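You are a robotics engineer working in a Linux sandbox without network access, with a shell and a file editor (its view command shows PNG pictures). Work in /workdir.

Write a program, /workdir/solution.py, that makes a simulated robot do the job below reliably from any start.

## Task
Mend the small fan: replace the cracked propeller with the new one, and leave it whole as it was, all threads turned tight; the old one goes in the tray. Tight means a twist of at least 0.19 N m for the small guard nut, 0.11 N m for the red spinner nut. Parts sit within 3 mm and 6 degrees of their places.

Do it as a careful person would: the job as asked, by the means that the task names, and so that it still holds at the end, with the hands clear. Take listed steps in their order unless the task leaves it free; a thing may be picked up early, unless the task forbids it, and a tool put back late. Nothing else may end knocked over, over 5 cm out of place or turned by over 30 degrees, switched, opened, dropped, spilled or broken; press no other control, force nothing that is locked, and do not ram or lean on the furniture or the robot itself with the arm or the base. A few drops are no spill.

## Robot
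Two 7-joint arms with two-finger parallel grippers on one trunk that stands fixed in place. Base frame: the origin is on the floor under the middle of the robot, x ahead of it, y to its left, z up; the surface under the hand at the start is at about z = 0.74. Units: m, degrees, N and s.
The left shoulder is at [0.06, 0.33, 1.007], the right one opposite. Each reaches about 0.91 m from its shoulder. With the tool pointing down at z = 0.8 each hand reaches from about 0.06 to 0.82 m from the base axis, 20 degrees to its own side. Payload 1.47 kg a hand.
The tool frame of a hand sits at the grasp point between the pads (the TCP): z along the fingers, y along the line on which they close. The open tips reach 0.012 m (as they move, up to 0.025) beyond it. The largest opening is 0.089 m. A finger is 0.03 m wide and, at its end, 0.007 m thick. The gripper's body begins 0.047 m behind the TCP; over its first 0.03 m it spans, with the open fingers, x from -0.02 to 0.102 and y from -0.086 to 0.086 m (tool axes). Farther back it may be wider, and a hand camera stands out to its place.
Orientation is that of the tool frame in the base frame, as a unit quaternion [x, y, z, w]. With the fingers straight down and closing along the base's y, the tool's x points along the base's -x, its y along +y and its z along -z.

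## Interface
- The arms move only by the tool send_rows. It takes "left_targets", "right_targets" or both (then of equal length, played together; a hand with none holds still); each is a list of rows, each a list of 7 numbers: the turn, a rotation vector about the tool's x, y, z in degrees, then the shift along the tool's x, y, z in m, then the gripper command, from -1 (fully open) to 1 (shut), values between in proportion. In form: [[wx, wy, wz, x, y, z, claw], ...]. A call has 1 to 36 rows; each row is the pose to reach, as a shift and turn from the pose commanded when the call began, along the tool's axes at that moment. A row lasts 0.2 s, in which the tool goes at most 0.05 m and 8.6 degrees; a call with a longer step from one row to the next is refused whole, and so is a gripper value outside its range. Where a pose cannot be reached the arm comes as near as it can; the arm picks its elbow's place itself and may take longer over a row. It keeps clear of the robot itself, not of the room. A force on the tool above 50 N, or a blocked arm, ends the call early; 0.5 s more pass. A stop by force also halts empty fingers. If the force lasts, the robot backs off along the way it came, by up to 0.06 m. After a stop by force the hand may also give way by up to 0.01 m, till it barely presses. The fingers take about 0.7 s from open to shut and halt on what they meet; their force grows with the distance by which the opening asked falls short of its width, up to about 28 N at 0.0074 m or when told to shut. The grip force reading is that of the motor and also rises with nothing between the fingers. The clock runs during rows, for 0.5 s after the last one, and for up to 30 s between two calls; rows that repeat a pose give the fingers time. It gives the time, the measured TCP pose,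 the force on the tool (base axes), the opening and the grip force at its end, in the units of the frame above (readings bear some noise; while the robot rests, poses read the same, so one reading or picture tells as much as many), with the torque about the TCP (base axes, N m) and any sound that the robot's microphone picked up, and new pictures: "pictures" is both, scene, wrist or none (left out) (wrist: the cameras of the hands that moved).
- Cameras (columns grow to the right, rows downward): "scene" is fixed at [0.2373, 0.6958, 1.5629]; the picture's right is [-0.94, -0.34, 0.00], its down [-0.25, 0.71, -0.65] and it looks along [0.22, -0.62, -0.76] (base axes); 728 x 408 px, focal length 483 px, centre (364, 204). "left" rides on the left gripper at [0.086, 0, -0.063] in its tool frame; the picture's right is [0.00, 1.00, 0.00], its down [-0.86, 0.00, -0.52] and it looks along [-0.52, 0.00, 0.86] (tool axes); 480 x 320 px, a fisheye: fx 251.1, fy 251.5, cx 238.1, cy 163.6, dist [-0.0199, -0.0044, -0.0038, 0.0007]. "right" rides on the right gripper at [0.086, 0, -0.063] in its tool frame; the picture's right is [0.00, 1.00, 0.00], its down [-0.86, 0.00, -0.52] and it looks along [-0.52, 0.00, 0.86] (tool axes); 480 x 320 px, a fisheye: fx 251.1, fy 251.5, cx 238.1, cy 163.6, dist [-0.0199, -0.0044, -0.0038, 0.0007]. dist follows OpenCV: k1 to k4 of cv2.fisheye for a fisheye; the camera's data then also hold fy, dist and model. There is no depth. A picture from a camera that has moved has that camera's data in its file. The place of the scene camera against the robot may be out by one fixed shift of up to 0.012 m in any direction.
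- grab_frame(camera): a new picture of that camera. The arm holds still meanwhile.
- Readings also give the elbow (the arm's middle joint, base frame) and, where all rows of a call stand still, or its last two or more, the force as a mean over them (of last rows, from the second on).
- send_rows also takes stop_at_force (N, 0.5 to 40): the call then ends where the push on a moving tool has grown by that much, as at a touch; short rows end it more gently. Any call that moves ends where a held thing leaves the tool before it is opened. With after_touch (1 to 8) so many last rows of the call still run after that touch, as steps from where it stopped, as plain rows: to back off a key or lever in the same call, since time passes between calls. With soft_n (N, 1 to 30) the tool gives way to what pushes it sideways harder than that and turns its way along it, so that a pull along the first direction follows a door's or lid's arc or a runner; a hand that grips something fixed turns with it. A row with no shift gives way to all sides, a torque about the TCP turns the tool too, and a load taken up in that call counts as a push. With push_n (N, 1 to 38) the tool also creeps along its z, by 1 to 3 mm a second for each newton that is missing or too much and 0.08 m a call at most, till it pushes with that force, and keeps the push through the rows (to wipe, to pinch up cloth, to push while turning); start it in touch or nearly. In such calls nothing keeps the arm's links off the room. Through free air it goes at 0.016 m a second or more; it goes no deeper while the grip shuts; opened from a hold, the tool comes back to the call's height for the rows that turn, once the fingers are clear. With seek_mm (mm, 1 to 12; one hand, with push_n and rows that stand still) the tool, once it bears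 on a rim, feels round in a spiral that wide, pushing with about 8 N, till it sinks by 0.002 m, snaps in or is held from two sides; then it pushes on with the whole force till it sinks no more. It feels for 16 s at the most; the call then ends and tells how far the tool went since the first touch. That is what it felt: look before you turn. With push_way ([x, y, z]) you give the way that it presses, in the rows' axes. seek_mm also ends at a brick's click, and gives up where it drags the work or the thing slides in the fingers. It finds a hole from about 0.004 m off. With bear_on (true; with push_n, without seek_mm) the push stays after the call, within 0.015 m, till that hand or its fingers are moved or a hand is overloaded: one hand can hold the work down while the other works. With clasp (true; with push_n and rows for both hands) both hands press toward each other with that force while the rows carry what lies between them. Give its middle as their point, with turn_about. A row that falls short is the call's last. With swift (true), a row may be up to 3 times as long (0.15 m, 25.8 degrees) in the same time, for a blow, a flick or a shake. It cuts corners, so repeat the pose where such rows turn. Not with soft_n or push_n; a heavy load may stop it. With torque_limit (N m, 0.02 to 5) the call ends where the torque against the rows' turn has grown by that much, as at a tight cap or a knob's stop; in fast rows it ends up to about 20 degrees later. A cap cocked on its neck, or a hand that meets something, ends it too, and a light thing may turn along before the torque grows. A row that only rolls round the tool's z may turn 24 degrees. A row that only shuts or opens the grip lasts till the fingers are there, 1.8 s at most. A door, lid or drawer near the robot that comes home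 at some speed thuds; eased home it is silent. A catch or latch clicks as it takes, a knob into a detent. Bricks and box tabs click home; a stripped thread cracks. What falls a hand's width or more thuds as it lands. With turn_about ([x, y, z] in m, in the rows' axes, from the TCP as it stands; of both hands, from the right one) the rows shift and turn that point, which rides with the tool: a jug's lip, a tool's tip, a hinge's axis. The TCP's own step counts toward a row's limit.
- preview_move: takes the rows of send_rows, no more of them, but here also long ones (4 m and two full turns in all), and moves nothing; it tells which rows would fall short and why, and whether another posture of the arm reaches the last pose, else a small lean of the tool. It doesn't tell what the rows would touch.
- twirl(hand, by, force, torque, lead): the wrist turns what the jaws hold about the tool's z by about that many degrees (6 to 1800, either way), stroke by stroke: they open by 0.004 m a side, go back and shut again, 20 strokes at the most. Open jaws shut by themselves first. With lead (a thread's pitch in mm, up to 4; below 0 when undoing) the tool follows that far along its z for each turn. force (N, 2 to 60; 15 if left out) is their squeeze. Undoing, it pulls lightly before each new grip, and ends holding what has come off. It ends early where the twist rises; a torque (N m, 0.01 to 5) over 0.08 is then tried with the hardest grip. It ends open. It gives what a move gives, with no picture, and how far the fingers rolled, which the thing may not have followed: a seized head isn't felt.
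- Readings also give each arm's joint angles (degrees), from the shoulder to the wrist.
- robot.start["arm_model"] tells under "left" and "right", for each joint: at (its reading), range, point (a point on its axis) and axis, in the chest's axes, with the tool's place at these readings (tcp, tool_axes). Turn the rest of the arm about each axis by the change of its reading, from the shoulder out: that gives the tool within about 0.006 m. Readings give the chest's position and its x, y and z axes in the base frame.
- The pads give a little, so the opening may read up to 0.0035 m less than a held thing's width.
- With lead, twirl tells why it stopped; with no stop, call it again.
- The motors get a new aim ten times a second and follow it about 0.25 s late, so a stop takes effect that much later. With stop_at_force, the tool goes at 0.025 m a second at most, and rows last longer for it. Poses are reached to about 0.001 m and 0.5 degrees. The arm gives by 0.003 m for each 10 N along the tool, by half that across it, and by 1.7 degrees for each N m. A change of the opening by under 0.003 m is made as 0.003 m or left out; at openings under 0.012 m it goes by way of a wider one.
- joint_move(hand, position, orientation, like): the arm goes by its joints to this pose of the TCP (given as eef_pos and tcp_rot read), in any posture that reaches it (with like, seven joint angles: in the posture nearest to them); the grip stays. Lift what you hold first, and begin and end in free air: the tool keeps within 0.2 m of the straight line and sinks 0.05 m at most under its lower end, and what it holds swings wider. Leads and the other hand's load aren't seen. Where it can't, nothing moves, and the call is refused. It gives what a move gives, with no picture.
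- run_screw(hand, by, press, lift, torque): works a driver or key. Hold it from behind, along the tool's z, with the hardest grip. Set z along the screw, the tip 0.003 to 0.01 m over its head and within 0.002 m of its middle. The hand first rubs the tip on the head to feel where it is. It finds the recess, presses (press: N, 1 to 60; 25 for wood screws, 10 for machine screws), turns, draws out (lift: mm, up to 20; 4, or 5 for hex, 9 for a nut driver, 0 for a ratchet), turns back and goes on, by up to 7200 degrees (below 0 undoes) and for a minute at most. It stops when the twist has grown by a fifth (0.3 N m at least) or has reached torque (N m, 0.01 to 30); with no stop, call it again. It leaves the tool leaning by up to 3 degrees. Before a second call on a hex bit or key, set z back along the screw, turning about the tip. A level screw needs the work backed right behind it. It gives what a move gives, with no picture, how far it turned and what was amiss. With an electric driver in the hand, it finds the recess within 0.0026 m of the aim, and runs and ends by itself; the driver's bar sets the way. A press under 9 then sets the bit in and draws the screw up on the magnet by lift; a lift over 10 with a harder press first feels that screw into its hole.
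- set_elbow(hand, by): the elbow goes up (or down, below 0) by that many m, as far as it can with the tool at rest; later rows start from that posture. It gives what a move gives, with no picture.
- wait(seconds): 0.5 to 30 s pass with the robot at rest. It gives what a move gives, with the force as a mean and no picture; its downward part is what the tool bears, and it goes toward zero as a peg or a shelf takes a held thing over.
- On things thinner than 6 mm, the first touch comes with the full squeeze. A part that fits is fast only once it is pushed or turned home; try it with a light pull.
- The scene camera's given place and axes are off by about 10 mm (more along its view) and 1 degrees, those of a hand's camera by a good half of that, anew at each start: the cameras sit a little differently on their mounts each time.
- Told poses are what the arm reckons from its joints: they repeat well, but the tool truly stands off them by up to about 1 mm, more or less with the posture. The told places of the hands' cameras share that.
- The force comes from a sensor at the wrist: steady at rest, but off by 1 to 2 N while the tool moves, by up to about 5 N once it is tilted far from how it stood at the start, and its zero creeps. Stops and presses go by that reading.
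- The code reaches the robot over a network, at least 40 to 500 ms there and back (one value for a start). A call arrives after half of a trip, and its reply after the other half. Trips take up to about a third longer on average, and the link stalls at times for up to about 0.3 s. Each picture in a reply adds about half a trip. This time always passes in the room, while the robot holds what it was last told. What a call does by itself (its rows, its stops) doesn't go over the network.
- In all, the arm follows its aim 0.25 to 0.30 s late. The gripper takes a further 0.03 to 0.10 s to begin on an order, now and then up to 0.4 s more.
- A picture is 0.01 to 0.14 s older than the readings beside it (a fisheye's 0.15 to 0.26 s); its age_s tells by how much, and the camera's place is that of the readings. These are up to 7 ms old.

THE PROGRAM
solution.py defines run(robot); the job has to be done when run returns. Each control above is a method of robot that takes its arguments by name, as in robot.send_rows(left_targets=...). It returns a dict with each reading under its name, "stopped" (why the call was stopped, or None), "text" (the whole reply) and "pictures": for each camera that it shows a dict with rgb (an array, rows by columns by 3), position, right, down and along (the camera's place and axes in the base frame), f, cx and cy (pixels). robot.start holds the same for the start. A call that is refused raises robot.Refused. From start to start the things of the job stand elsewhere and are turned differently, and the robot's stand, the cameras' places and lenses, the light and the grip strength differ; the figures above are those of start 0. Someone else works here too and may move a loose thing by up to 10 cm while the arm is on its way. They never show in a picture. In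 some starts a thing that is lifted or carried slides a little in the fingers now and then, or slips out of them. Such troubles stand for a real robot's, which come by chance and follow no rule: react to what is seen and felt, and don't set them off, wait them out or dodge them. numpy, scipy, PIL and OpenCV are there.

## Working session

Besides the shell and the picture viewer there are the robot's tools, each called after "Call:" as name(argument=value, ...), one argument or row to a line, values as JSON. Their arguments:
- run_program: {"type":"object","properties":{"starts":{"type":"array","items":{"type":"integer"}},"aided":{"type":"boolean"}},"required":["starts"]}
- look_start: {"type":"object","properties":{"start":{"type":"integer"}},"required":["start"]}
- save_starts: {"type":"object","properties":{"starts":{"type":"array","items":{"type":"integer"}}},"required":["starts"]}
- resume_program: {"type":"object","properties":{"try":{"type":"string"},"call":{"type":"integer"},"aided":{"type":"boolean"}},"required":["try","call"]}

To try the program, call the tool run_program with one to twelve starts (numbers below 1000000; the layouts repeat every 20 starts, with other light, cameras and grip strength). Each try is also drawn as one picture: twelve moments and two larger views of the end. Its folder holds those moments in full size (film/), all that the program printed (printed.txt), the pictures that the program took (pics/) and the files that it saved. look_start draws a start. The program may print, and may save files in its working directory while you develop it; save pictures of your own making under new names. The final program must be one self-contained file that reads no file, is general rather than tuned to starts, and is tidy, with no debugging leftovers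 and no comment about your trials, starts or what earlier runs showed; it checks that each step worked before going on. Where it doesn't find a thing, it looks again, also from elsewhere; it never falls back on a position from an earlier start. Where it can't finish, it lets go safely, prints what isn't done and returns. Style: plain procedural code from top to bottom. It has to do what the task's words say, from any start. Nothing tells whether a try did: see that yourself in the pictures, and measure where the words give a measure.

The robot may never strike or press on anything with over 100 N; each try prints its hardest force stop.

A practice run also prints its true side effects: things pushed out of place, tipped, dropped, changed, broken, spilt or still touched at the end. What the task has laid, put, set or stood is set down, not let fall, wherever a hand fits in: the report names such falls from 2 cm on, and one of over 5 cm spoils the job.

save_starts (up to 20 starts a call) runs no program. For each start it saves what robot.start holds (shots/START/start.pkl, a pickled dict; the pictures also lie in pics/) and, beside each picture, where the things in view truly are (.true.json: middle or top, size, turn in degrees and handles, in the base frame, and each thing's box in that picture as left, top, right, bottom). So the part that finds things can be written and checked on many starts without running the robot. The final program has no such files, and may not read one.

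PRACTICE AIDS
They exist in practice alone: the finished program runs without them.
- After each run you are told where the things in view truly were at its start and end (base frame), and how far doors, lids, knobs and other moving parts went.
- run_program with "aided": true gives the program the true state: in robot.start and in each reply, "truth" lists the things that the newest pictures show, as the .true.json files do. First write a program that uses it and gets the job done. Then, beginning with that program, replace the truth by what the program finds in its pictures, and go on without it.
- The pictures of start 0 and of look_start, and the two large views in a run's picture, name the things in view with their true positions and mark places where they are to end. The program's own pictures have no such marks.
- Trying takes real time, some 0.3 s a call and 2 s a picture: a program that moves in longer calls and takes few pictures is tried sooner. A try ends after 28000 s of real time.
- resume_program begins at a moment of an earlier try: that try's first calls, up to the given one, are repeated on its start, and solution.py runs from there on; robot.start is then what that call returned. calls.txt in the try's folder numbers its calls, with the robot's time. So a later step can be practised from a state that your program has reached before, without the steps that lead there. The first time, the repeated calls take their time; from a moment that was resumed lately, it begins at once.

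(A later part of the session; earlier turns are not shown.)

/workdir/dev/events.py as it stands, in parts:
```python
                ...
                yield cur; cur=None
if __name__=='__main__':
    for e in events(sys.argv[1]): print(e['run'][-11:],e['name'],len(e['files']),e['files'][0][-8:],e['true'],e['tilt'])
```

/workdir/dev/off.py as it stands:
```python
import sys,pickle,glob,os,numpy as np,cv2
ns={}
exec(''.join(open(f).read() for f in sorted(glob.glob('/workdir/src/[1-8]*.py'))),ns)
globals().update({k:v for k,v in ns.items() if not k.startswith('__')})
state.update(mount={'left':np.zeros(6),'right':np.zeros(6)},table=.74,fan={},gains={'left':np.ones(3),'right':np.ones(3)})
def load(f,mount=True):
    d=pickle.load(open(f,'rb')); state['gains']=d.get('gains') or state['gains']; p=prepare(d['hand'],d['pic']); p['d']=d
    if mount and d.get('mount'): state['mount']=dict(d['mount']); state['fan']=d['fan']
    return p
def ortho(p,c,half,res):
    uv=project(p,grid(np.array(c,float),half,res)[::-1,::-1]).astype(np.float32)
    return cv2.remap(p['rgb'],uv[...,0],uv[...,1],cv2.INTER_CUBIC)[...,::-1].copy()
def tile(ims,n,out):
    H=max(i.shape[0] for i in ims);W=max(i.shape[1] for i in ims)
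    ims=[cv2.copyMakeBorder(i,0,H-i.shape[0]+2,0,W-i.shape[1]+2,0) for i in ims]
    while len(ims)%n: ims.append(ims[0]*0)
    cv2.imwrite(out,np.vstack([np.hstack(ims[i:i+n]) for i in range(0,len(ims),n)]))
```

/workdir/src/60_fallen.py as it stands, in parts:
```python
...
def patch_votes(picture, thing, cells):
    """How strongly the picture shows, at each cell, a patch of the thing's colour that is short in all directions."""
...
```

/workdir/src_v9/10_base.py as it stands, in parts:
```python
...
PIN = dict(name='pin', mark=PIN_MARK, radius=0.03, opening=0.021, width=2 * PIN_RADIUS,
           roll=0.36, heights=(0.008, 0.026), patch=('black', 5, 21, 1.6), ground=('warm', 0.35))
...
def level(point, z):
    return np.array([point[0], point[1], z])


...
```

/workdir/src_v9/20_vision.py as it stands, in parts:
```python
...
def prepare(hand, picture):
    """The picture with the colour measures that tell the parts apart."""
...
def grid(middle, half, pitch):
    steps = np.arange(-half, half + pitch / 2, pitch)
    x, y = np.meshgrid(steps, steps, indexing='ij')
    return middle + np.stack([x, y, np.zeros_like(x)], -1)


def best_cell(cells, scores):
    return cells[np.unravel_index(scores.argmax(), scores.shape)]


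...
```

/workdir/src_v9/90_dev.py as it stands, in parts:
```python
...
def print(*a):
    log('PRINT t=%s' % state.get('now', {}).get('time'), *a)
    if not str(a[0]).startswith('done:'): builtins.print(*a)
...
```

Call:
run_program(
  starts=[500,502,503,504,506,507,508,511,510,509,505,512],
)

```text
start 500: the program ran to its end; ended at 1207 s after 451 calls; force stops 0; side effects: none; picture: runs/047_start500/film.png
truly, at the start (base frame, m): new propeller middle [0.4, 0.251, 0.757], turned -138.0 degrees; small front guard middle [0.465, -0.07, 0.9], turned -90.0 degrees; small rear guard middle [0.465, -0.07, 0.855], turned -90.0 degrees; small guard nut middle [0.455, -0.07, 0.842], turned -90.0 degrees; red spinner nut middle [0.455, -0.07, 0.9], turned -90.0 degrees; black guard pin middle [0.582, -0.07, 0.876], turned -90.0 degrees; black guard pin middle [0.391, 0.04, 0.876], turned -90.0 degrees; black guard pin middle [0.392, -0.18, 0.876], turned -90.0 degrees; cracked propeller middle [0.455, -0.08, 0.874], turned -90.0 degrees; guard scrap top [0.458, -0.363, 0.744], turned -109.0 degrees; tray middle [0.458, -0.363, 0.755], turned -109.0 degrees
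truly, at the end (base frame, m): new propeller middle [0.447, -0.064, 0.874], turned 145.0 degrees; small front guard middle [0.465, -0.07, 0.9], turned -90.0 degrees; small rear guard middle [0.465, -0.07, 0.855], turned -90.0 degrees; small guard nut middle [0.455, -0.07, 0.842], turned -88.0 degrees; red spinner nut middle [0.455, -0.07, 0.9], turned -61.0 degrees; black guard pin middle [0.582, -0.07, 0.875], turned -76.0 degrees; black guard pin middle [0.392, -0.18, 0.876], turned -89.0 degrees; cracked propeller middle [0.458, -0.364, 0.761], turned 165.0 degrees; guard scrap top [0.458, -0.363, 0.744], turned -109.0 degrees; yellow cross screwdriver middle [0.519, 0.625, 0.848], turned 83.0 degrees; rubber cord bush middle [0.385, 0.62, 0.755], turned -90.0 degrees; red fibre washer middle [0.31, 0.68, 0.751], turned -90.0 degrees; grey pivot cap middle [0.385, 0.69, 0.747], turned -90.0 degrees; pointer dial middle [0.465, 0.69, 0.751], turned -60.0 degrees; tray middle [0.458, -0.363, 0.755], turned -109.0 degrees; toothed tilt ring middle [0.32, 0.765, 0.744], turned -90.0 degrees
The fan is mended.

start 502: the program ran to its end; ended at 1144 s after 456 calls; force stops 0; side effects: none; picture: runs/047_start502/film.png
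truly, at the start (base frame, m): new propeller middle [0.535, 0.351, 0.757], turned -134.0 degrees; small front guard middle [0.565, 0.08, 0.9], turned -90.0 degrees; small rear guard middle [0.565, 0.08, 0.855], turned -90.0 degrees; small guard nut middle [0.555, 0.08, 0.842], turned -90.0 degrees; red spinner nut middle [0.555, 0.08, 0.9], turned -90.0 degrees; black guard pin middle [0.682, 0.08, 0.876], turned -90.0 degrees; black guard pin middle [0.491, 0.19, 0.876], turned -90.0 degrees; black guard pin middle [0.492, -0.03, 0.876], turned -90.0 degrees; cracked propeller middle [0.555, 0.07, 0.874], turned -90.0 degrees; guard scrap top [0.639, -0.139, 0.744], turned -97.0 degrees
truly, at the end (base frame, m): new propeller middle [0.547, 0.086, 0.874], turned 149.0 degrees; small front guard middle [0.565, 0.08, 0.9], turned -90.0 degrees; small rear guard middle [0.565, 0.08, 0.855], turned -90.0 degrees; red spinner nut middle [0.555, 0.08, 0.9], turned -76.0 degrees; black guard pin middle [0.682, 0.08, 0.875], turned -91.0 degrees; cracked propeller middle [0.637, -0.144, 0.761], turned 178.0 degrees; guard scrap top [0.639, -0.139, 0.744], turned -97.0 degrees; rubber cord bush middle [0.485, 0.77, 0.755], turned -90.0 degrees
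The fan is mended.

start 503: the program ran to its end; ended at 1302 s after 462 calls; force stops 0; side effects: none; picture: runs/047_start503/film.png
truly, at the start (base frame, m): new propeller middle [0.42, 0.304, 0.757], turned -153.0 degrees; small front guard middle [0.465, 0.03, 0.9], turned -90.0 degrees; small rear guard middle [0.465, 0.03, 0.855], turned -90.0 degrees; small guard nut middle [0.455, 0.03, 0.842], turned -90.0 degrees; red spinner nut middle [0.455, 0.03, 0.9], turned -90.0 degrees; black guard pin middle [0.582, 0.03, 0.876], turned -90.0 degrees; black guard pin middle [0.391, 0.14, 0.876], turned -90.0 degrees; black guard pin middle [0.392, -0.08, 0.876], turned -90.0 degrees; cracked propeller middle [0.455, 0.02, 0.874], turned -90.0 degrees; guard scrap top [0.615, -0.283, 0.744], turned -88.0 degrees
truly, at the end (base frame, m): new propeller middle [0.446, 0.036, 0.874], turned 149.0 degrees; small front guard middle [0.465, 0.03, 0.9], turned -90.0 degrees; small rear guard middle [0.465, 0.03, 0.855], turned -90.0 degrees; red spinner nut middle [0.455, 0.03, 0.9], turned 145.0 degrees; black guard pin middle [0.582, 0.03, 0.875], turned -89.0 degrees; black guard pin middle [0.391, 0.14, 0.876], turned -91.0 degrees; black guard pin middle [0.392, -0.08, 0.875], turned -89.0 degrees; cracked propeller middle [0.597, -0.266, 0.761], turned 156.0 degrees; guard scrap top [0.615, -0.283, 0.744], turned -88.0 degrees; yellow cross screwdriver middle [0.519, 0.725, 0.848], turned 83.0 degrees; rubber cord bush middle [0.385, 0.72, 0.755], turned -90.0 degrees; red fibre washer middle [0.31, 0.78, 0.751], turned -90.0 degrees; grey pivot cap middle [0.385, 0.79, 0.747], turned -90.0 degrees
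The fan is mended.

start 504: the program ran to its end; ended at 1275 s after 496 calls; force stops 0; side effects: none; picture: runs/047_start504/film.png
truly, at the start (base frame, m): new propeller middle [0.576, 0.21, 0.757], turned -21.0 degrees; small front guard middle [0.565, -0.07, 0.9], turned -90.0 degrees; small rear guard middle [0.565, -0.07, 0.855], turned -90.0 degrees; red spinner nut middle [0.555, -0.07, 0.9], turned -90.0 degrees; black guard pin middle [0.682, -0.07, 0.876], turned -90.0 degrees; black guard pin middle [0.491, 0.04, 0.876], turned -90.0 degrees; black guard pin middle [0.492, -0.18, 0.876], turned -90.0 degrees; cracked propeller middle [0.555, -0.08, 0.874], turned -90.0 degrees; guard scrap top [0.722, -0.399, 0.744], turned -96.0 degrees
truly, at the end (base frame, m): new propeller middle [0.554, -0.08, 0.874], turned -93.0 degrees; small front guard middle [0.565, -0.07, 0.9], turned -90.0 degrees; small rear guard middle [0.565, -0.07, 0.855], turned -90.0 degrees; small guard nut middle [0.555, -0.07, 0.842], turned -88.0 degrees; red spinner nut middle [0.555, -0.07, 0.9], turned -106.0 degrees; black guard pin middle [0.682, -0.07, 0.875], turned -88.0 degrees; black guard pin middle [0.491, 0.04, 0.875], turned -92.0 degrees; black guard pin middle [0.492, -0.18, 0.876], turned -86.0 degrees; cracked propeller middle [0.714, -0.385, 0.761], turned 150.0 degrees; guard scrap top [0.722, -0.399, 0.744], turned -96.0 degrees; red fibre washer middle [0.41, 0.68, 0.751], turned -90.0 degrees; rubber cord bush middle [0.485, 0.62, 0.755], turned -90.0 degrees; yellow cross screwdriver middle [0.619, 0.625, 0.848], turned 83.0 degrees; grey pivot cap middle [0.485, 0.69, 0.747], turned -90.0 degrees; toothed tilt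 ring middle [0.42, 0.765, 0.744], turned -90.0 degrees
The fan is mended.

start 506: the program ran to its end; ended at 1351 s after 518 calls; force stops 0; side effects: none; picture: runs/047_start506/film.png
truly, at the start (base frame, m): new propeller middle [0.511, 0.295, 0.757], turned -5.0 degrees; small front guard middle [0.515, -0.02, 0.9], turned -90.0 degrees; small rear guard middle [0.515, -0.02, 0.855], turned -90.0 degrees; red spinner nut middle [0.505, -0.02, 0.9], turned -90.0 degrees; black guard pin middle [0.632, -0.02, 0.876], turned -90.0 degrees; black guard pin middle [0.441, 0.09, 0.876], turned -90.0 degrees; black guard pin middle [0.442, -0.13, 0.876], turned -90.0 degrees; cracked propeller middle [0.505, -0.03, 0.874], turned -90.0 degrees; guard scrap top [0.484, -0.395, 0.744], turned -124.0 degrees
truly, at the end (base frame, m): new propeller middle [0.505, -0.029, 0.874], turned -94.0 degrees; small front guard middle [0.515, -0.02, 0.9], turned -90.0 degrees; small rear guard middle [0.515, -0.02, 0.855], turned -90.0 degrees; small guard nut middle [0.505, -0.02, 0.842], turned -88.0 degrees; red spinner nut middle [0.505, -0.02, 0.9], turned 121.0 degrees; black guard pin middle [0.632, -0.02, 0.876], turned -72.0 degrees; black guard pin middle [0.441, 0.09, 0.876], turned -91.0 degrees; black guard pin middle [0.442, -0.13, 0.876], turned -89.0 degrees; cracked propeller middle [0.502, -0.396, 0.761], turned 25.0 degrees; guard scrap top [0.484, -0.395, 0.744], turned -124.0 degrees; yellow cross screwdriver middle [0.569, 0.675, 0.848], turned 83.0 degrees; red fibre washer middle [0.36, 0.73, 0.751], turned -90.0 degrees; tray middle [0.484, -0.395, 0.755], turned -124.0 degrees; grey pivot cap middle [0.435, 0.74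, 0.747], turned -90.0 degrees
The fan is mended.

start 507: the program ran to its end; ended at 1243 s after 478 calls; force stops 0; side effects: none; picture: runs/047_start507/film.png
truly, at the start (base frame, m): new propeller middle [0.532, 0.327, 0.757], turned -2.0 degrees; small front guard middle [0.615, 0.03, 0.9], turned -90.0 degrees; small rear guard middle [0.615, 0.03, 0.855], turned -90.0 degrees; red spinner nut middle [0.605, 0.03, 0.9], turned -90.0 degrees; black guard pin middle [0.732, 0.03, 0.876], turned -90.0 degrees; black guard pin middle [0.541, 0.14, 0.876], turned -90.0 degrees; black guard pin middle [0.541, -0.08, 0.876], turned -90.0 degrees; cracked propeller middle [0.605, 0.02, 0.874], turned -90.0 degrees; guard scrap top [0.666, -0.316, 0.744], turned -116.0 degrees
truly, at the end (base frame, m): new propeller middle [0.605, 0.02, 0.874], turned -88.0 degrees; small front guard middle [0.615, 0.031, 0.9], turned -90.0 degrees; small rear guard middle [0.615, 0.03, 0.855], turned -90.0 degrees; small guard nut middle [0.605, 0.03, 0.842], turned -89.0 degrees; red spinner nut middle [0.605, 0.03, 0.9], turned -58.0 degrees; black guard pin middle [0.732, 0.03, 0.876], turned -90.0 degrees; black guard pin middle [0.541, 0.14, 0.875], turned -90.0 degrees; black guard pin middle [0.542, -0.08, 0.875], turned -89.0 degrees; cracked propeller middle [0.652, -0.319, 0.761], turned -145.0 degrees; guard scrap top [0.666, -0.316, 0.744], turned -116.0 degrees; rubber cord bush middle [0.535, 0.72, 0.755], turned -90.0 degrees; red fibre washer middle [0.46, 0.78, 0.751], turned -90.0 degrees
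The fan is mended.

start 508: the program ran to its end; ended at 1931 s after 714 calls; force stops 0; side effects: none; picture: runs/047_start508/film.png
truly, at the start (base frame, m): new propeller middle [0.499, 0.287, 0.757], turned 6.0 degrees; small front guard middle [0.565, 0.03, 0.9], turned -90.0 degrees; small rear guard middle [0.565, 0.03, 0.855], turned -90.0 degrees; small guard nut middle [0.555, 0.03, 0.842], turned -90.0 degrees; red spinner nut middle [0.555, 0.03, 0.9], turned -90.0 degrees; black guard pin middle [0.682, 0.03, 0.876], turned -90.0 degrees; black guard pin middle [0.491, 0.14, 0.876], turned -90.0 degrees; black guard pin middle [0.492, -0.08, 0.876], turned -90.0 degrees; cracked propeller middle [0.555, 0.02, 0.874], turned -90.0 degrees; guard scrap top [0.689, -0.236, 0.744], turned -85.0 degrees
truly, at the end (base frame, m): new propeller middle [0.563, 0.035, 0.874], turned 32.0 degrees; small front guard middle [0.565, 0.031, 0.9], turned -90.0 degrees; small rear guard middle [0.565, 0.03, 0.855], turned -90.0 degrees; small guard nut middle [0.555, 0.03, 0.842], turned -89.0 degrees; red spinner nut middle [0.555, 0.03, 0.9], turned -27.0 degrees; black guard pin middle [0.395, -0.152, 0.757], turned 179.0 degrees; black guard pin middle [0.395, -0.185, 0.757], turned -121.0 degrees; black guard pin middle [0.507, -0.088, 0.748], turned -58.0 degrees; cracked propeller middle [0.673, -0.236, 0.761], turned 141.0 degrees; guard scrap top [0.689, -0.236, 0.744], turned -85.0 degrees; rubber cord bush middle [0.485, 0.72, 0.755], turned -90.0 degrees; red fibre washer middle [0.41, 0.78, 0.751], turned -90.0 degrees; yellow cross screwdriver middle [0.619, 0.725, 0.848], turned 83.0 degrees
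the held thing slipped out; trying again
the held thing slipped out; trying again
the held thing slipped out; trying again
the held thing slipped out; trying again
the held thing slipped out; trying again
the fingers did not get the fallen pin; trying again
Stopped: the fallen pin was not found. Not done: press the guard pins home.

start 511: the program ran to its end; ended at 1267 s after 448 calls; force stops 0; side effects: none; picture: runs/047_start511/film.png
truly, at the start (base frame, m): new propeller middle [0.485, 0.367, 0.757], turned -70.0 degrees; small front guard middle [0.565, 0.08, 0.9], turned -90.0 degrees; small rear guard middle [0.565, 0.08, 0.855], turned -90.0 degrees; small guard nut middle [0.555, 0.08, 0.842], turned -90.0 degrees; red spinner nut middle [0.555, 0.08, 0.9], turned -90.0 degrees; black guard pin middle [0.682, 0.08, 0.876], turned -90.0 degrees; black guard pin middle [0.491, 0.19, 0.876], turned -90.0 degrees; black guard pin middle [0.491, -0.03, 0.876], turned -90.0 degrees; cracked propeller middle [0.555, 0.07, 0.874], turned -90.0 degrees; guard scrap top [0.679, -0.274, 0.744], turned -89.0 degrees
truly, at the end (base frame, m): new propeller middle [0.555, 0.07, 0.874], turned -91.0 degrees; small front guard middle [0.564, 0.08, 0.9], turned -90.0 degrees; small rear guard middle [0.565, 0.08, 0.855], turned -90.0 degrees; red spinner nut middle [0.555, 0.08, 0.9], turned -33.0 degrees; black guard pin middle [0.682, 0.08, 0.875], turned -91.0 degrees; black guard pin middle [0.492, 0.19, 0.875], turned -90.0 degrees; black guard pin middle [0.492, -0.03, 0.876], turned -89.0 degrees; cracked propeller middle [0.672, -0.266, 0.761], turned 159.0 degrees; guard scrap top [0.679, -0.274, 0.744], turned -89.0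 degrees; rubber cord bush middle [0.485, 0.77, 0.755], turned -90.0 degrees
The fan is mended.

start 510: the program ran to its end; ended at 1123 s after 450 calls; force stops 0; side effects: none; picture: runs/047_start510/film.png
truly, at the start (base frame, m): new propeller middle [0.436, 0.39, 0.757], turned 157.0 degrees; small front guard middle [0.465, 0.03, 0.9], turned -90.0 degrees; small rear guard middle [0.465, 0.03, 0.855], turned -90.0 degrees; small guard nut middle [0.455, 0.03, 0.842], turned -90.0 degrees; red spinner nut middle [0.455, 0.03, 0.9], turned -90.0 degrees; black guard pin middle [0.582, 0.03, 0.876], turned -90.0 degrees; black guard pin middle [0.391, 0.14, 0.876], turned -90.0 degrees; black guard pin middle [0.392, -0.08, 0.876], turned -90.0 degrees; cracked propeller middle [0.455, 0.02, 0.874], turned -90.0 degrees; guard scrap top [0.463, -0.192, 0.744], turned -91.0 degrees
truly, at the end (base frame, m): new propeller middle [0.447, 0.036, 0.874], turned 148.0 degrees; small front guard middle [0.465, 0.03, 0.9], turned -90.0 degrees; small rear guard middle [0.465, 0.03, 0.855], turned -90.0 degrees; red spinner nut middle [0.455, 0.03, 0.9], turned 145.0 degrees; black guard pin middle [0.582, 0.03, 0.876], turned -89.0 degrees; black guard pin middle [0.392, 0.14, 0.876], turned -92.0 degrees; black guard pin middle [0.392, -0.08, 0.876], turned -90.0 degrees; cracked propeller middle [0.479, -0.183, 0.761], turned 52.0 degrees; guard scrap top [0.463, -0.192, 0.744], turned -91.0 degrees; yellow cross screwdriver middle [0.519, 0.725, 0.848], turned 83.0 degrees; rubber cord bush middle [0.385, 0.72, 0.755], turned -90.0 degrees; grey pivot cap middle [0.385, 0.79, 0.747], turned -90.0 degrees
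The fan is mended.

start 509: the program ran to its end; ended at 1187 s after 450 calls; force stops 0; side effects: none; picture: runs/047_start509/film.png
truly, at the start (base frame, m): new propeller middle [0.377, 0.289, 0.757], turned 108.0 degrees; small front guard middle [0.465, -0.07, 0.9], turned -90.0 degrees; small rear guard middle [0.465, -0.07, 0.855], turned -90.0 degrees; small guard nut middle [0.455, -0.07, 0.842], turned -90.0 degrees; red spinner nut middle [0.455, -0.07, 0.9], turned -90.0 degrees; black guard pin middle [0.582, -0.07, 0.876], turned -90.0 degrees; black guard pin middle [0.391, 0.04, 0.876], turned -90.0 degrees; black guard pin middle [0.392, -0.18, 0.876], turned -90.0 degrees; cracked propeller middle [0.455, -0.08, 0.874], turned -90.0 degrees; guard scrap top [0.526, -0.342, 0.744], turned -58.0 degrees
truly, at the end (base frame, m): new propeller middle [0.463, -0.065, 0.874], turned 30.0 degrees; small front guard middle [0.465, -0.07, 0.9], turned -90.0 degrees; small rear guard middle [0.465, -0.07, 0.855], turned -90.0 degrees; red spinner nut middle [0.455, -0.07, 0.9], turned -60.0 degrees; black guard pin middle [0.582, -0.07, 0.875], turned -89.0 degrees; black guard pin middle [0.392, -0.18, 0.876], turned -90.0 degrees; cracked propeller middle [0.51, -0.344, 0.761], turned 149.0 degrees; guard scrap top [0.526, -0.342, 0.744], turned -58.0 degrees; yellow cross screwdriver middle [0.519, 0.625, 0.848], turned 83.0 degrees; rubber cord bush middle [0.385, 0.62, 0.755], turned -90.0 degrees; red fibre washer middle [0.31, 0.68, 0.751], turned -90.0 degrees; grey pivot cap middle [0.385, 0.69, 0.747], turned -90.0 degrees; pointer dial middle [0.465, 0.69, 0.751], turned -60.0 degrees; toothed tilt ring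 middle [0.32, 0.765, 0.744], turned -90.0 degrees; black capacitor middle [0.395, 0.775, 0.755], turned -96.0 degrees; pole clamp knob middle [0.555, 0.716, 0.769], turned -90.0 degrees
The fan is mended.

start 505: the program ran to its end; ended at 1132 s after 444 calls; force stops 0; side effects: none; picture: runs/047_start505/film.png
truly, at the start (base frame, m): new propeller middle [0.587, 0.399, 0.757], turned -84.0 degrees; small front guard middle [0.565, 0.03, 0.9], turned -90.0 degrees; small rear guard middle [0.565, 0.03, 0.855], turned -90.0 degrees; small guard nut middle [0.555, 0.03, 0.842], turned -90.0 degrees; red spinner nut middle [0.555, 0.03, 0.9], turned -90.0 degrees; black guard pin middle [0.682, 0.03, 0.876], turned -90.0 degrees; black guard pin middle [0.491, 0.14, 0.876], turned -90.0 degrees; black guard pin middle [0.492, -0.08, 0.876], turned -90.0 degrees; cracked propeller middle [0.555, 0.02, 0.874], turned -90.0 degrees; guard scrap top [0.6, -0.248, 0.744], turned -93.0 degrees
truly, at the end (base frame, m): new propeller middle [0.555, 0.02, 0.874], turned -91.0 degrees; small front guard middle [0.564, 0.03, 0.9], turned -90.0 degrees; small rear guard middle [0.565, 0.03, 0.855], turned -90.0 degrees; red spinner nut middle [0.555, 0.03, 0.9], turned -56.0 degrees; black guard pin middle [0.682, 0.03, 0.875], turned -70.0 degrees; black guard pin middle [0.491, 0.14, 0.876], turned -91.0 degrees; black guard pin middle [0.492, -0.08, 0.876], turned -88.0 degrees; cracked propeller middle [0.587, -0.235, 0.761], turned 127.0 degrees; guard scrap top [0.6, -0.248, 0.744], turned -93.0 degrees; rubber cord bush middle [0.485, 0.72, 0.755], turned -90.0 degrees; red fibre washer middle [0.41, 0.78, 0.751], turned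 -90.0 degrees; yellow cross screwdriver middle [0.619, 0.725, 0.848], turned 83.0 degrees
The fan is mended.

start 512: the program ran to its end; ended at 1237 s after 494 calls; force stops 0; side effects: none; picture: runs/047_start512/film.png
truly, at the start (base frame, m): new propeller middle [0.543, 0.301, 0.757], turned -147.0 degrees; small front guard middle [0.565, -0.02, 0.9], turned -90.0 degrees; small rear guard middle [0.565, -0.02, 0.855], turned -90.0 degrees; small guard nut middle [0.555, -0.02, 0.842], turned -90.0 degrees; red spinner nut middle [0.555, -0.02, 0.9], turned -90.0 degrees; black guard pin middle [0.682, -0.02, 0.876], turned -90.0 degrees; black guard pin middle [0.491, 0.09, 0.876], turned -90.0 degrees; black guard pin middle [0.492, -0.13, 0.876], turned -90.0 degrees; cracked propeller middle [0.555, -0.03, 0.874], turned -90.0 degrees; guard scrap top [0.601, -0.266, 0.744], turned -62.0 degrees
truly, at the end (base frame, m): new propeller middle [0.546, -0.015, 0.874], turned 153.0 degrees; small front guard middle [0.565, -0.02, 0.9], turned -90.0 degrees; small rear guard middle [0.565, -0.02, 0.855], turned -90.0 degrees; small guard nut middle [0.555, -0.02, 0.842], turned -89.0 degrees; red spinner nut middle [0.555, -0.02, 0.9], turned -75.0 degrees; black guard pin middle [0.682, -0.02, 0.876], turned -76.0 degrees; black guard pin middle [0.491, 0.09, 0.875], turned -93.0 degrees; black guard pin middle [0.492, -0.13, 0.875], turned -90.0 degrees; cracked propeller middle [0.586, -0.267, 0.761], turned 145.0 degrees; guard scrap top [0.601, -0.266, 0.744], turned -62.0 degrees; rubber cord bush middle [0.485, 0.67, 0.755], turned -90.0 degrees; red fibre washer middle [0.41, 0.73, 0.751], turned -90.0 degrees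; yellow cross screwdriver middle [0.619, 0.675, 0.848], turned 83.0 degrees; grey pivot cap middle [0.485, 0.74, 0.747], turned -90.0 degrees
the held thing slipped out; trying again
The fan is mended.
```

```bash
cd /workdir && md5sum solution.py && cp solution.py dev/final_047.py && python - <<'EOF'
import glob,json,numpy as np
ps=sorted(glob.glob('runs/047_start508/pics/*.json'))[3:]
T=[l.split()[1] for l in open('runs/047_start508/calls.txt') if 'grab_frame' in l]
N=[l.split()[0] for l in open('runs/047_start508/calls.txt') if 'grab_frame' in l]
print(len(ps),len(T))
for p,t,n in list(zip(ps,T,N))[20:]:
    j=json.load(open(p)); print(p.split('/')[-1][:-5],n,t,np.round(np.array(j['position'])-[.555,.03,.74],2).tolist(),end=' | ')
EOF
```

```text
38a1cdfa2c3deecab292e01830ce4f9c  solution.py
163 163
075_left 59 110.7 [0.17, 0.0, 0.29] | 087_left 68 133.2 [-0.16, -0.27, 0.15] | 096_left 76 147.3 [-0.16, -0.27, 0.16] | 104_right 82 160.1 [-0.09, 0.16, 0.29] | 115_right 91 183.4 [-0.16, -0.12, 0.15] | 124_right 99 197.7 [-0.16, -0.12, 0.16] | 130_right 104 209.2 [-0.09, -0.15, 0.29] | 132_right 106 211.8 [-0.05, -0.18, 0.35] | 144_right 116 234.6 [-0.16, -0.34, 0.15] | 153_right 124 248.7 [-0.16, -0.34, 0.16] | 157_right 127 256.7 [-0.12, -0.34, 0.22] | 163_left 132 266.4 [0.12, 0.38, 0.46] | 165_left 134 269.9 [-0.03, 0.29, 0.44] | 167_left 136 275.0 [-0.03, 0.51, 0.44] | 183_right 150 302.0 [0.14, -0.3, 0.42] | 185_right 152 307.0 [-0.19, -0.28, 0.4] | 190_left 156 314.9 [0.12, -0.07, 0.37] | 192_left 158 318.7 [-0.09, -0.1, 0.37] | 194_left 160 324.4 [0.05, 0.13, 0.37] | 196_left 162 328.3 [0.01, -0.0, 0.37] | 199_left 164 332.8 [-0.2, -0.03, 0.37] | 201_left 166 340.0 [-0.06, 0.2, 0.37] | 204_left 169 346.0 [0.12, 0.38, 0.46] | 206_left 171 349.5 [-0.03, 0.29, 0.44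] | 209_left 173 354.6 [-0.03, 0.51, 0.44] | 212_left 176 359.8 [0.12, -0.07, 0.37] | 214_left 178 364.3 [-0.09, -0.1, 0.37] | 216_left 180 369.7 [0.05, 0.13, 0.37] | 219_left 182 373.4 [0.01, -0.0, 0.37] | 221_left 184 377.6 [-0.2, -0.03, 0.37] | 223_left 186 384.5 [-0.06, 0.2, 0.37] | 237_right 199 417.0 [0.14, -0.3, 0.42] | 240_right 201 422.0 [-0.18, -0.28, 0.4] | 244_left 205 430.8 [0.12, -0.07, 0.37] | 246_left 207 435.4 [-0.08, -0.1, 0.37] | 249_left 209 441.1 [0.05, 0.13, 0.37] | 251_left 211 444.9 [0.01, -0.0, 0.37] | 253_left 213 449.5 [-0.2, -0.03, 0.37] | 255_left 215 456.6 [-0.06, 0.2, 0.37] | 258_left 218 462.5 [0.12, 0.38, 0.46] | 261_left 220 466.2 [-0.03, 0.3, 0.44] | 263_left 222 471.4 [-0.03, 0.51, 0.44] | 266_left 225 475.8 [0.12, -0.07, 0.37] | 268_left 227 479.4 [-0.09, -0.1, 0.37] | 270_left 229 484.8 [0.05, 0.13, 0.37] | 272_left 231 488.4 [0.01, -0.0, 0.37] | 275_left 233 492.7 [-0.2, -0.03, 0.37] | 277_left 235 499.6 [-0.06, 0.2, 0.37] | 297_right 253 550.3 [0.14, -0.3, 0.42] | 299_right 255 555.2 [-0.18, -0.28, 0.4] | 322_right 275 792.5 [0.14, -0.3, 0.42] | 324_right 277 797.4 [-0.18, -0.28, 0.4] | 326_right 279 801.3 [-0.04, 0.08, 0.35] | 345_right 297 844.7 [0.14, -0.3, 0.42] | 348_right 299 850.4 [-0.18, -0.28, 0.4] | 352_right 303 863.8 [0.14, -0.33, 0.2] | 377_left 327 924.6 [0.12, 0.38, 0.46] | 380_left 330 929.5 [-0.02, 0.35, 0.31] | 387_left 336 943.5 [-0.04, 0.32, 0.16] | 413_right 361 996.2 [-0.09, -0.02, 0.37] | 418_right 366 1012.4 [-0.26, -0.08, 0.14] | 451_left 397 1222.4 [0.18, 0.54, 0.37] | 456_left 401 1230.0 [0.09, 0.41, 0.26] | 467_left 412 1256.6 [0.08, 0.43, 0.18] | 478_right 423 1281.0 [0.14, -0.3, 0.42] | 480_right 425 1285.8 [-0.18, -0.28, 0.4] | 485_left 429 1293.4 [0.15, 0.19, 0.37] | 487_left 431 1297.2 [-0.03, 0.08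, 0.37] | 489_left 433 1302.9 [0.02, 0.35, 0.37] | 491_left 435 1306.8 [0.03, 0.21, 0.37] | 493_left 437 1311.4 [-0.16, 0.11, 0.37] | 495_left 439 1318.5 [-0.11, 0.37, 0.37] | 498_left 442 1324.4 [0.16, 0.24, 0.37] | 500_left 444 1328.0 [-0.01, 0.12, 0.37] | 502_left 446 1333.4 [0.02, 0.39, 0.37] | 504_left 448 1337.0 [0.03, 0.25, 0.37] | 506_left 450 1341.3 [-0.14, 0.14, 0.37] | 508_left 452 1348.2 [-0.12, 0.4, 0.37] | 523_right 466 1385.1 [0.14, -0.3, 0.42] | 525_right 468 1390.0 [-0.18, -0.28, 0.4] | 529_left 472 1398.5 [0.16, 0.24, 0.37] | 531_left 474 1402.4 [-0.01, 0.12, 0.37] | 533_left 476 1408.2 [0.02, 0.39, 0.37] | 535_left 478 1412.0 [0.03, 0.25, 0.37] | 537_left 480 1416.6 [-0.14, 0.14, 0.37] | 539_left 482 1423.8 [-0.12, 0.4, 0.37] | 542_left 485 1429.5 [0.16, 0.24, 0.37] | 544_left 487 1433.1 [-0.01, 0.12, 0.37] | 547_left 489 1438.5 [0.01, 0.39, 0.37] | 549_left 491 1442.1 [0.03, 0.25, 0.37] | 551_left 493 1446.4 [-0.14, 0.14, 0.37] | 553_left 495 1453.3 [-0.12, 0.4, 0.37] | 571_left 513 1503.0 [0.18, 0.54, 0.37] | 575_left 517 1510.5 [0.1, 0.41, 0.26] | 587_left 528 1538.6 [0.08, 0.43, 0.18] | 612_right 553 1595.2 [-0.16, -0.3, 0.17] | 626_right 566 1620.8 [-0.08, -0.13, 0.3] | 629_right 569 1625.8 [-0.11, -0.19, 0.28] | 632_right 572 1629.6 [-0.05, -0.19, 0.3] | 635_right 575 1634.4 [-0.14, -0.14, 0.3] | 639_right 579 1642.0 [0.14, -0.3, 0.42] | 641_right 581 1646.9 [-0.18, -0.28, 0.4] | 644_right 584 1653.6 [0.14, -0.3, 0.42] | 646_right 586 1658.5 [-0.19, -0.28, 0.4] | 648_right 588 1661.9 [0.0, -0.06, 0.42] | 650_right 590 1666.8 [0.0, -0.46, 0.44] | 664_right 603 1692.3 [0.14, -0.3, 0.42] | 666_right 605 1697.2 [-0.18, -0.28, 0.4] | 669_right 608 1703.1 [0.02, -0.09, 0.37] | 671_right 610 1706.7 [-0.18, -0.04, 0.37] | 673_right 612 1712.1 [-0.06, -0.28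, 0.37] | 675_right 614 1715.7 [-0.09, -0.15, 0.37] | 677_right 616 1720.0 [-0.3, -0.11, 0.37] | 679_right 618 1726.7 [-0.17, -0.34, 0.37] | 682_right 621 1732.0 [0.14, -0.3, 0.42] | 684_right 623 1737.0 [-0.18, -0.28, 0.4] | 686_right 625 1740.5 [0.0, -0.06, 0.42] | 688_right 627 1745.3 [0.0, -0.46, 0.44] | 706_right 644 1786.8 [-0.08, -0.13, 0.31] | 709_right 647 1791.7 [-0.11, -0.19, 0.28] | 712_right 650 1795.3 [-0.05, -0.19, 0.3] | 715_right 653 1799.4 [-0.14, -0.14, 0.3] | 719_right 657 1807.2 [0.14, -0.3, 0.42] | 721_right 659 1812.2 [-0.19, -0.28, 0.4] | 724_right 662 1818.2 [0.14, -0.3, 0.42] | 726_right 664 1823.2 [-0.18, -0.28, 0.4] | 728_right 666 1826.6 [0.0, -0.06, 0.42] | 730_right 668 1831.3 [0.0, -0.46, 0.44] | 743_right 681 1857.5 [0.14, -0.3, 0.42] | 745_right 683 1862.4 [-0.18, -0.28, 0.4] | 749_right 686 1868.3 [0.02, -0.09, 0.37] | 751_right 688 1871.9 [-0.18, -0.04, 0.37] | 753_right 690 1877.3 [-0.05, -0.28, 0.37] | 755_right 692 1881.0 [-0.09, -0.15, 0.37] | 757_right 694 1885.2 [-0.3, -0.11, 0.37] | 759_right 696 1892.0 [-0.17, -0.34, 0.37] | 762_right 699 1897.3 [0.14, -0.3, 0.42] | 764_right 701 1902.2 [-0.18, -0.28, 0.4] | 766_right 703 1905.7 [-0.0, -0.06, 0.42] | 768_right 705 1910.5 [-0.0, -0.46, 0.44] | 772_left 709 1919.0 [0.12, 0.38, 0.46] | 774_left 711 1923.3 [-0.03, 0.29, 0.44] | 776_left 713 1928.5 [-0.03, 0.51, 0.44] | 
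```

View /workdir/runs/047_start508/film.png

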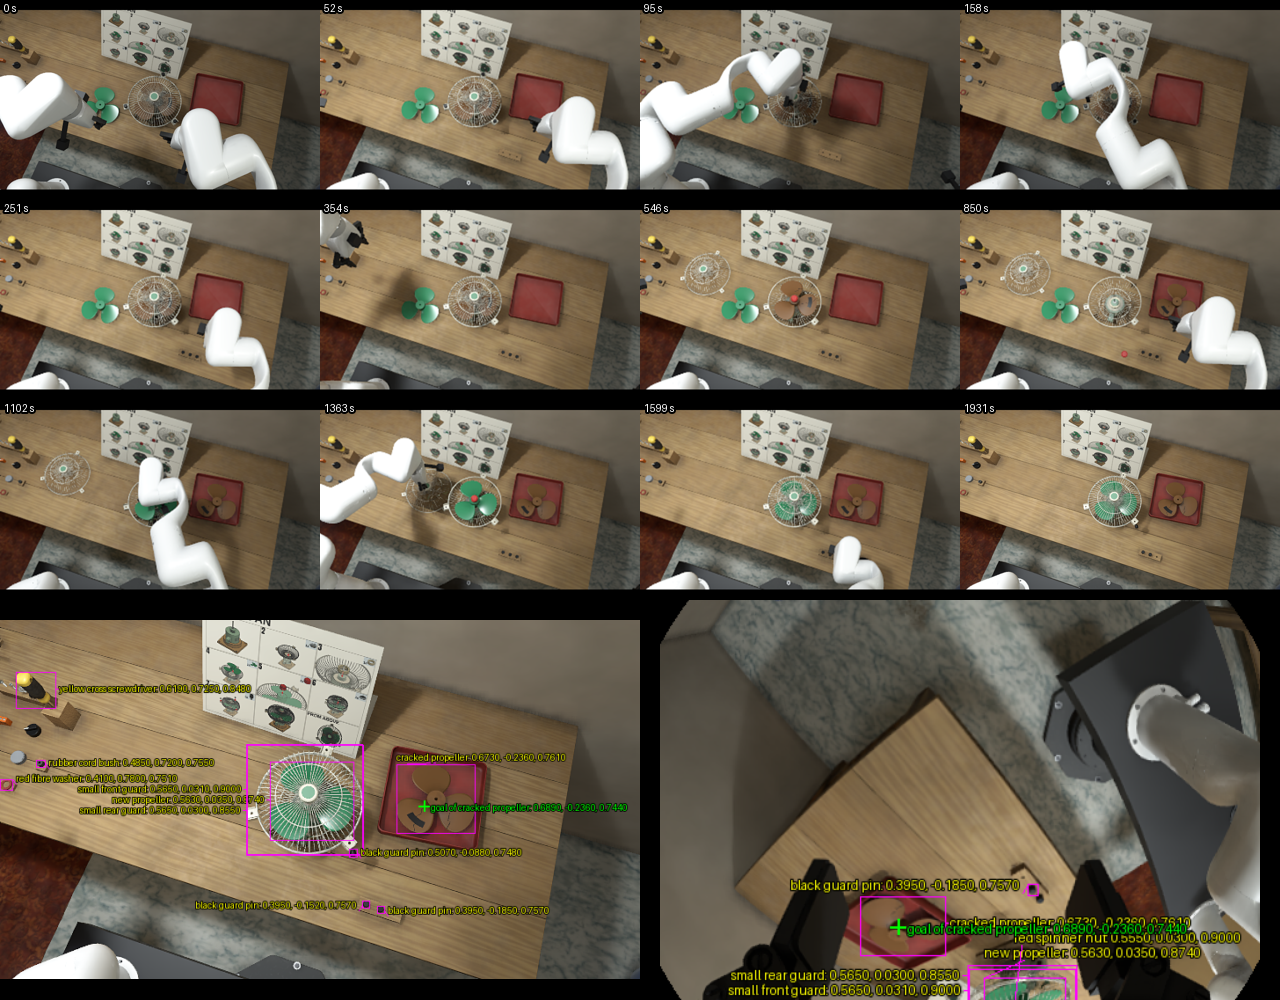

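```bash
cd /workdir && cat > dev/f508.py <<'EOF'
from off import *
import json
from PIL import Image
def pic(name,run='047_start508'):
    j=json.load(open(f'/workdir/runs/{run}/pics/{name}.json')); j['position']=np.array(j['position'])
    j['rgb']=np.array(Image.open(f'/workdir/runs/{run}/pics/{name}.png').convert('RGB'))
    return prepare(name.split('_')[1],j)
A='669_right 671_right 673_right 675_right 677_right 679_right 682_right 684_right 686_right 688_right'.split()
B='749_right 751_right 753_right 755_right 757_right 759_right 762_right 764_right 766_right 768_right'.split()
if __name__=='__main__':
    ims=[]
    P=np.array([.507,-.088,.748])
    for S in (A,B):
        cells=np.stack([grid(level(P,.74+h),.09,.003) for h in np.arange(.008,.026,.005)]); V=[]
        for n in S:
            p=pic(n); v=patch_votes(p,PIN,cells); V.append(v)
            im=ortho(p,P,.09,.0007); cv2.putText(im,'%s %.2f'%(n[:3],v[:,26:35,26:35].max()),(3,18),0,.6,(0,255,255),2); ims.append(im)
            if len(V) in (6,10):
                r=np.sort(V,0); a=r[-3]+.2*r[-5:].sum(0); print(len(V),a.max(),best_cell(cells,a))
    tile(ims,5,'/workdir/v.png')
EOF
cd dev && python f508.py
```

```text
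6 0.354758 [ 0.501 -0.088  0.748]
10 0.47707757 [ 0.501 -0.091  0.748]
6 0.32532924 [ 0.501 -0.091  0.748]
10 0.44074526 [ 0.501 -0.088  0.748]
```

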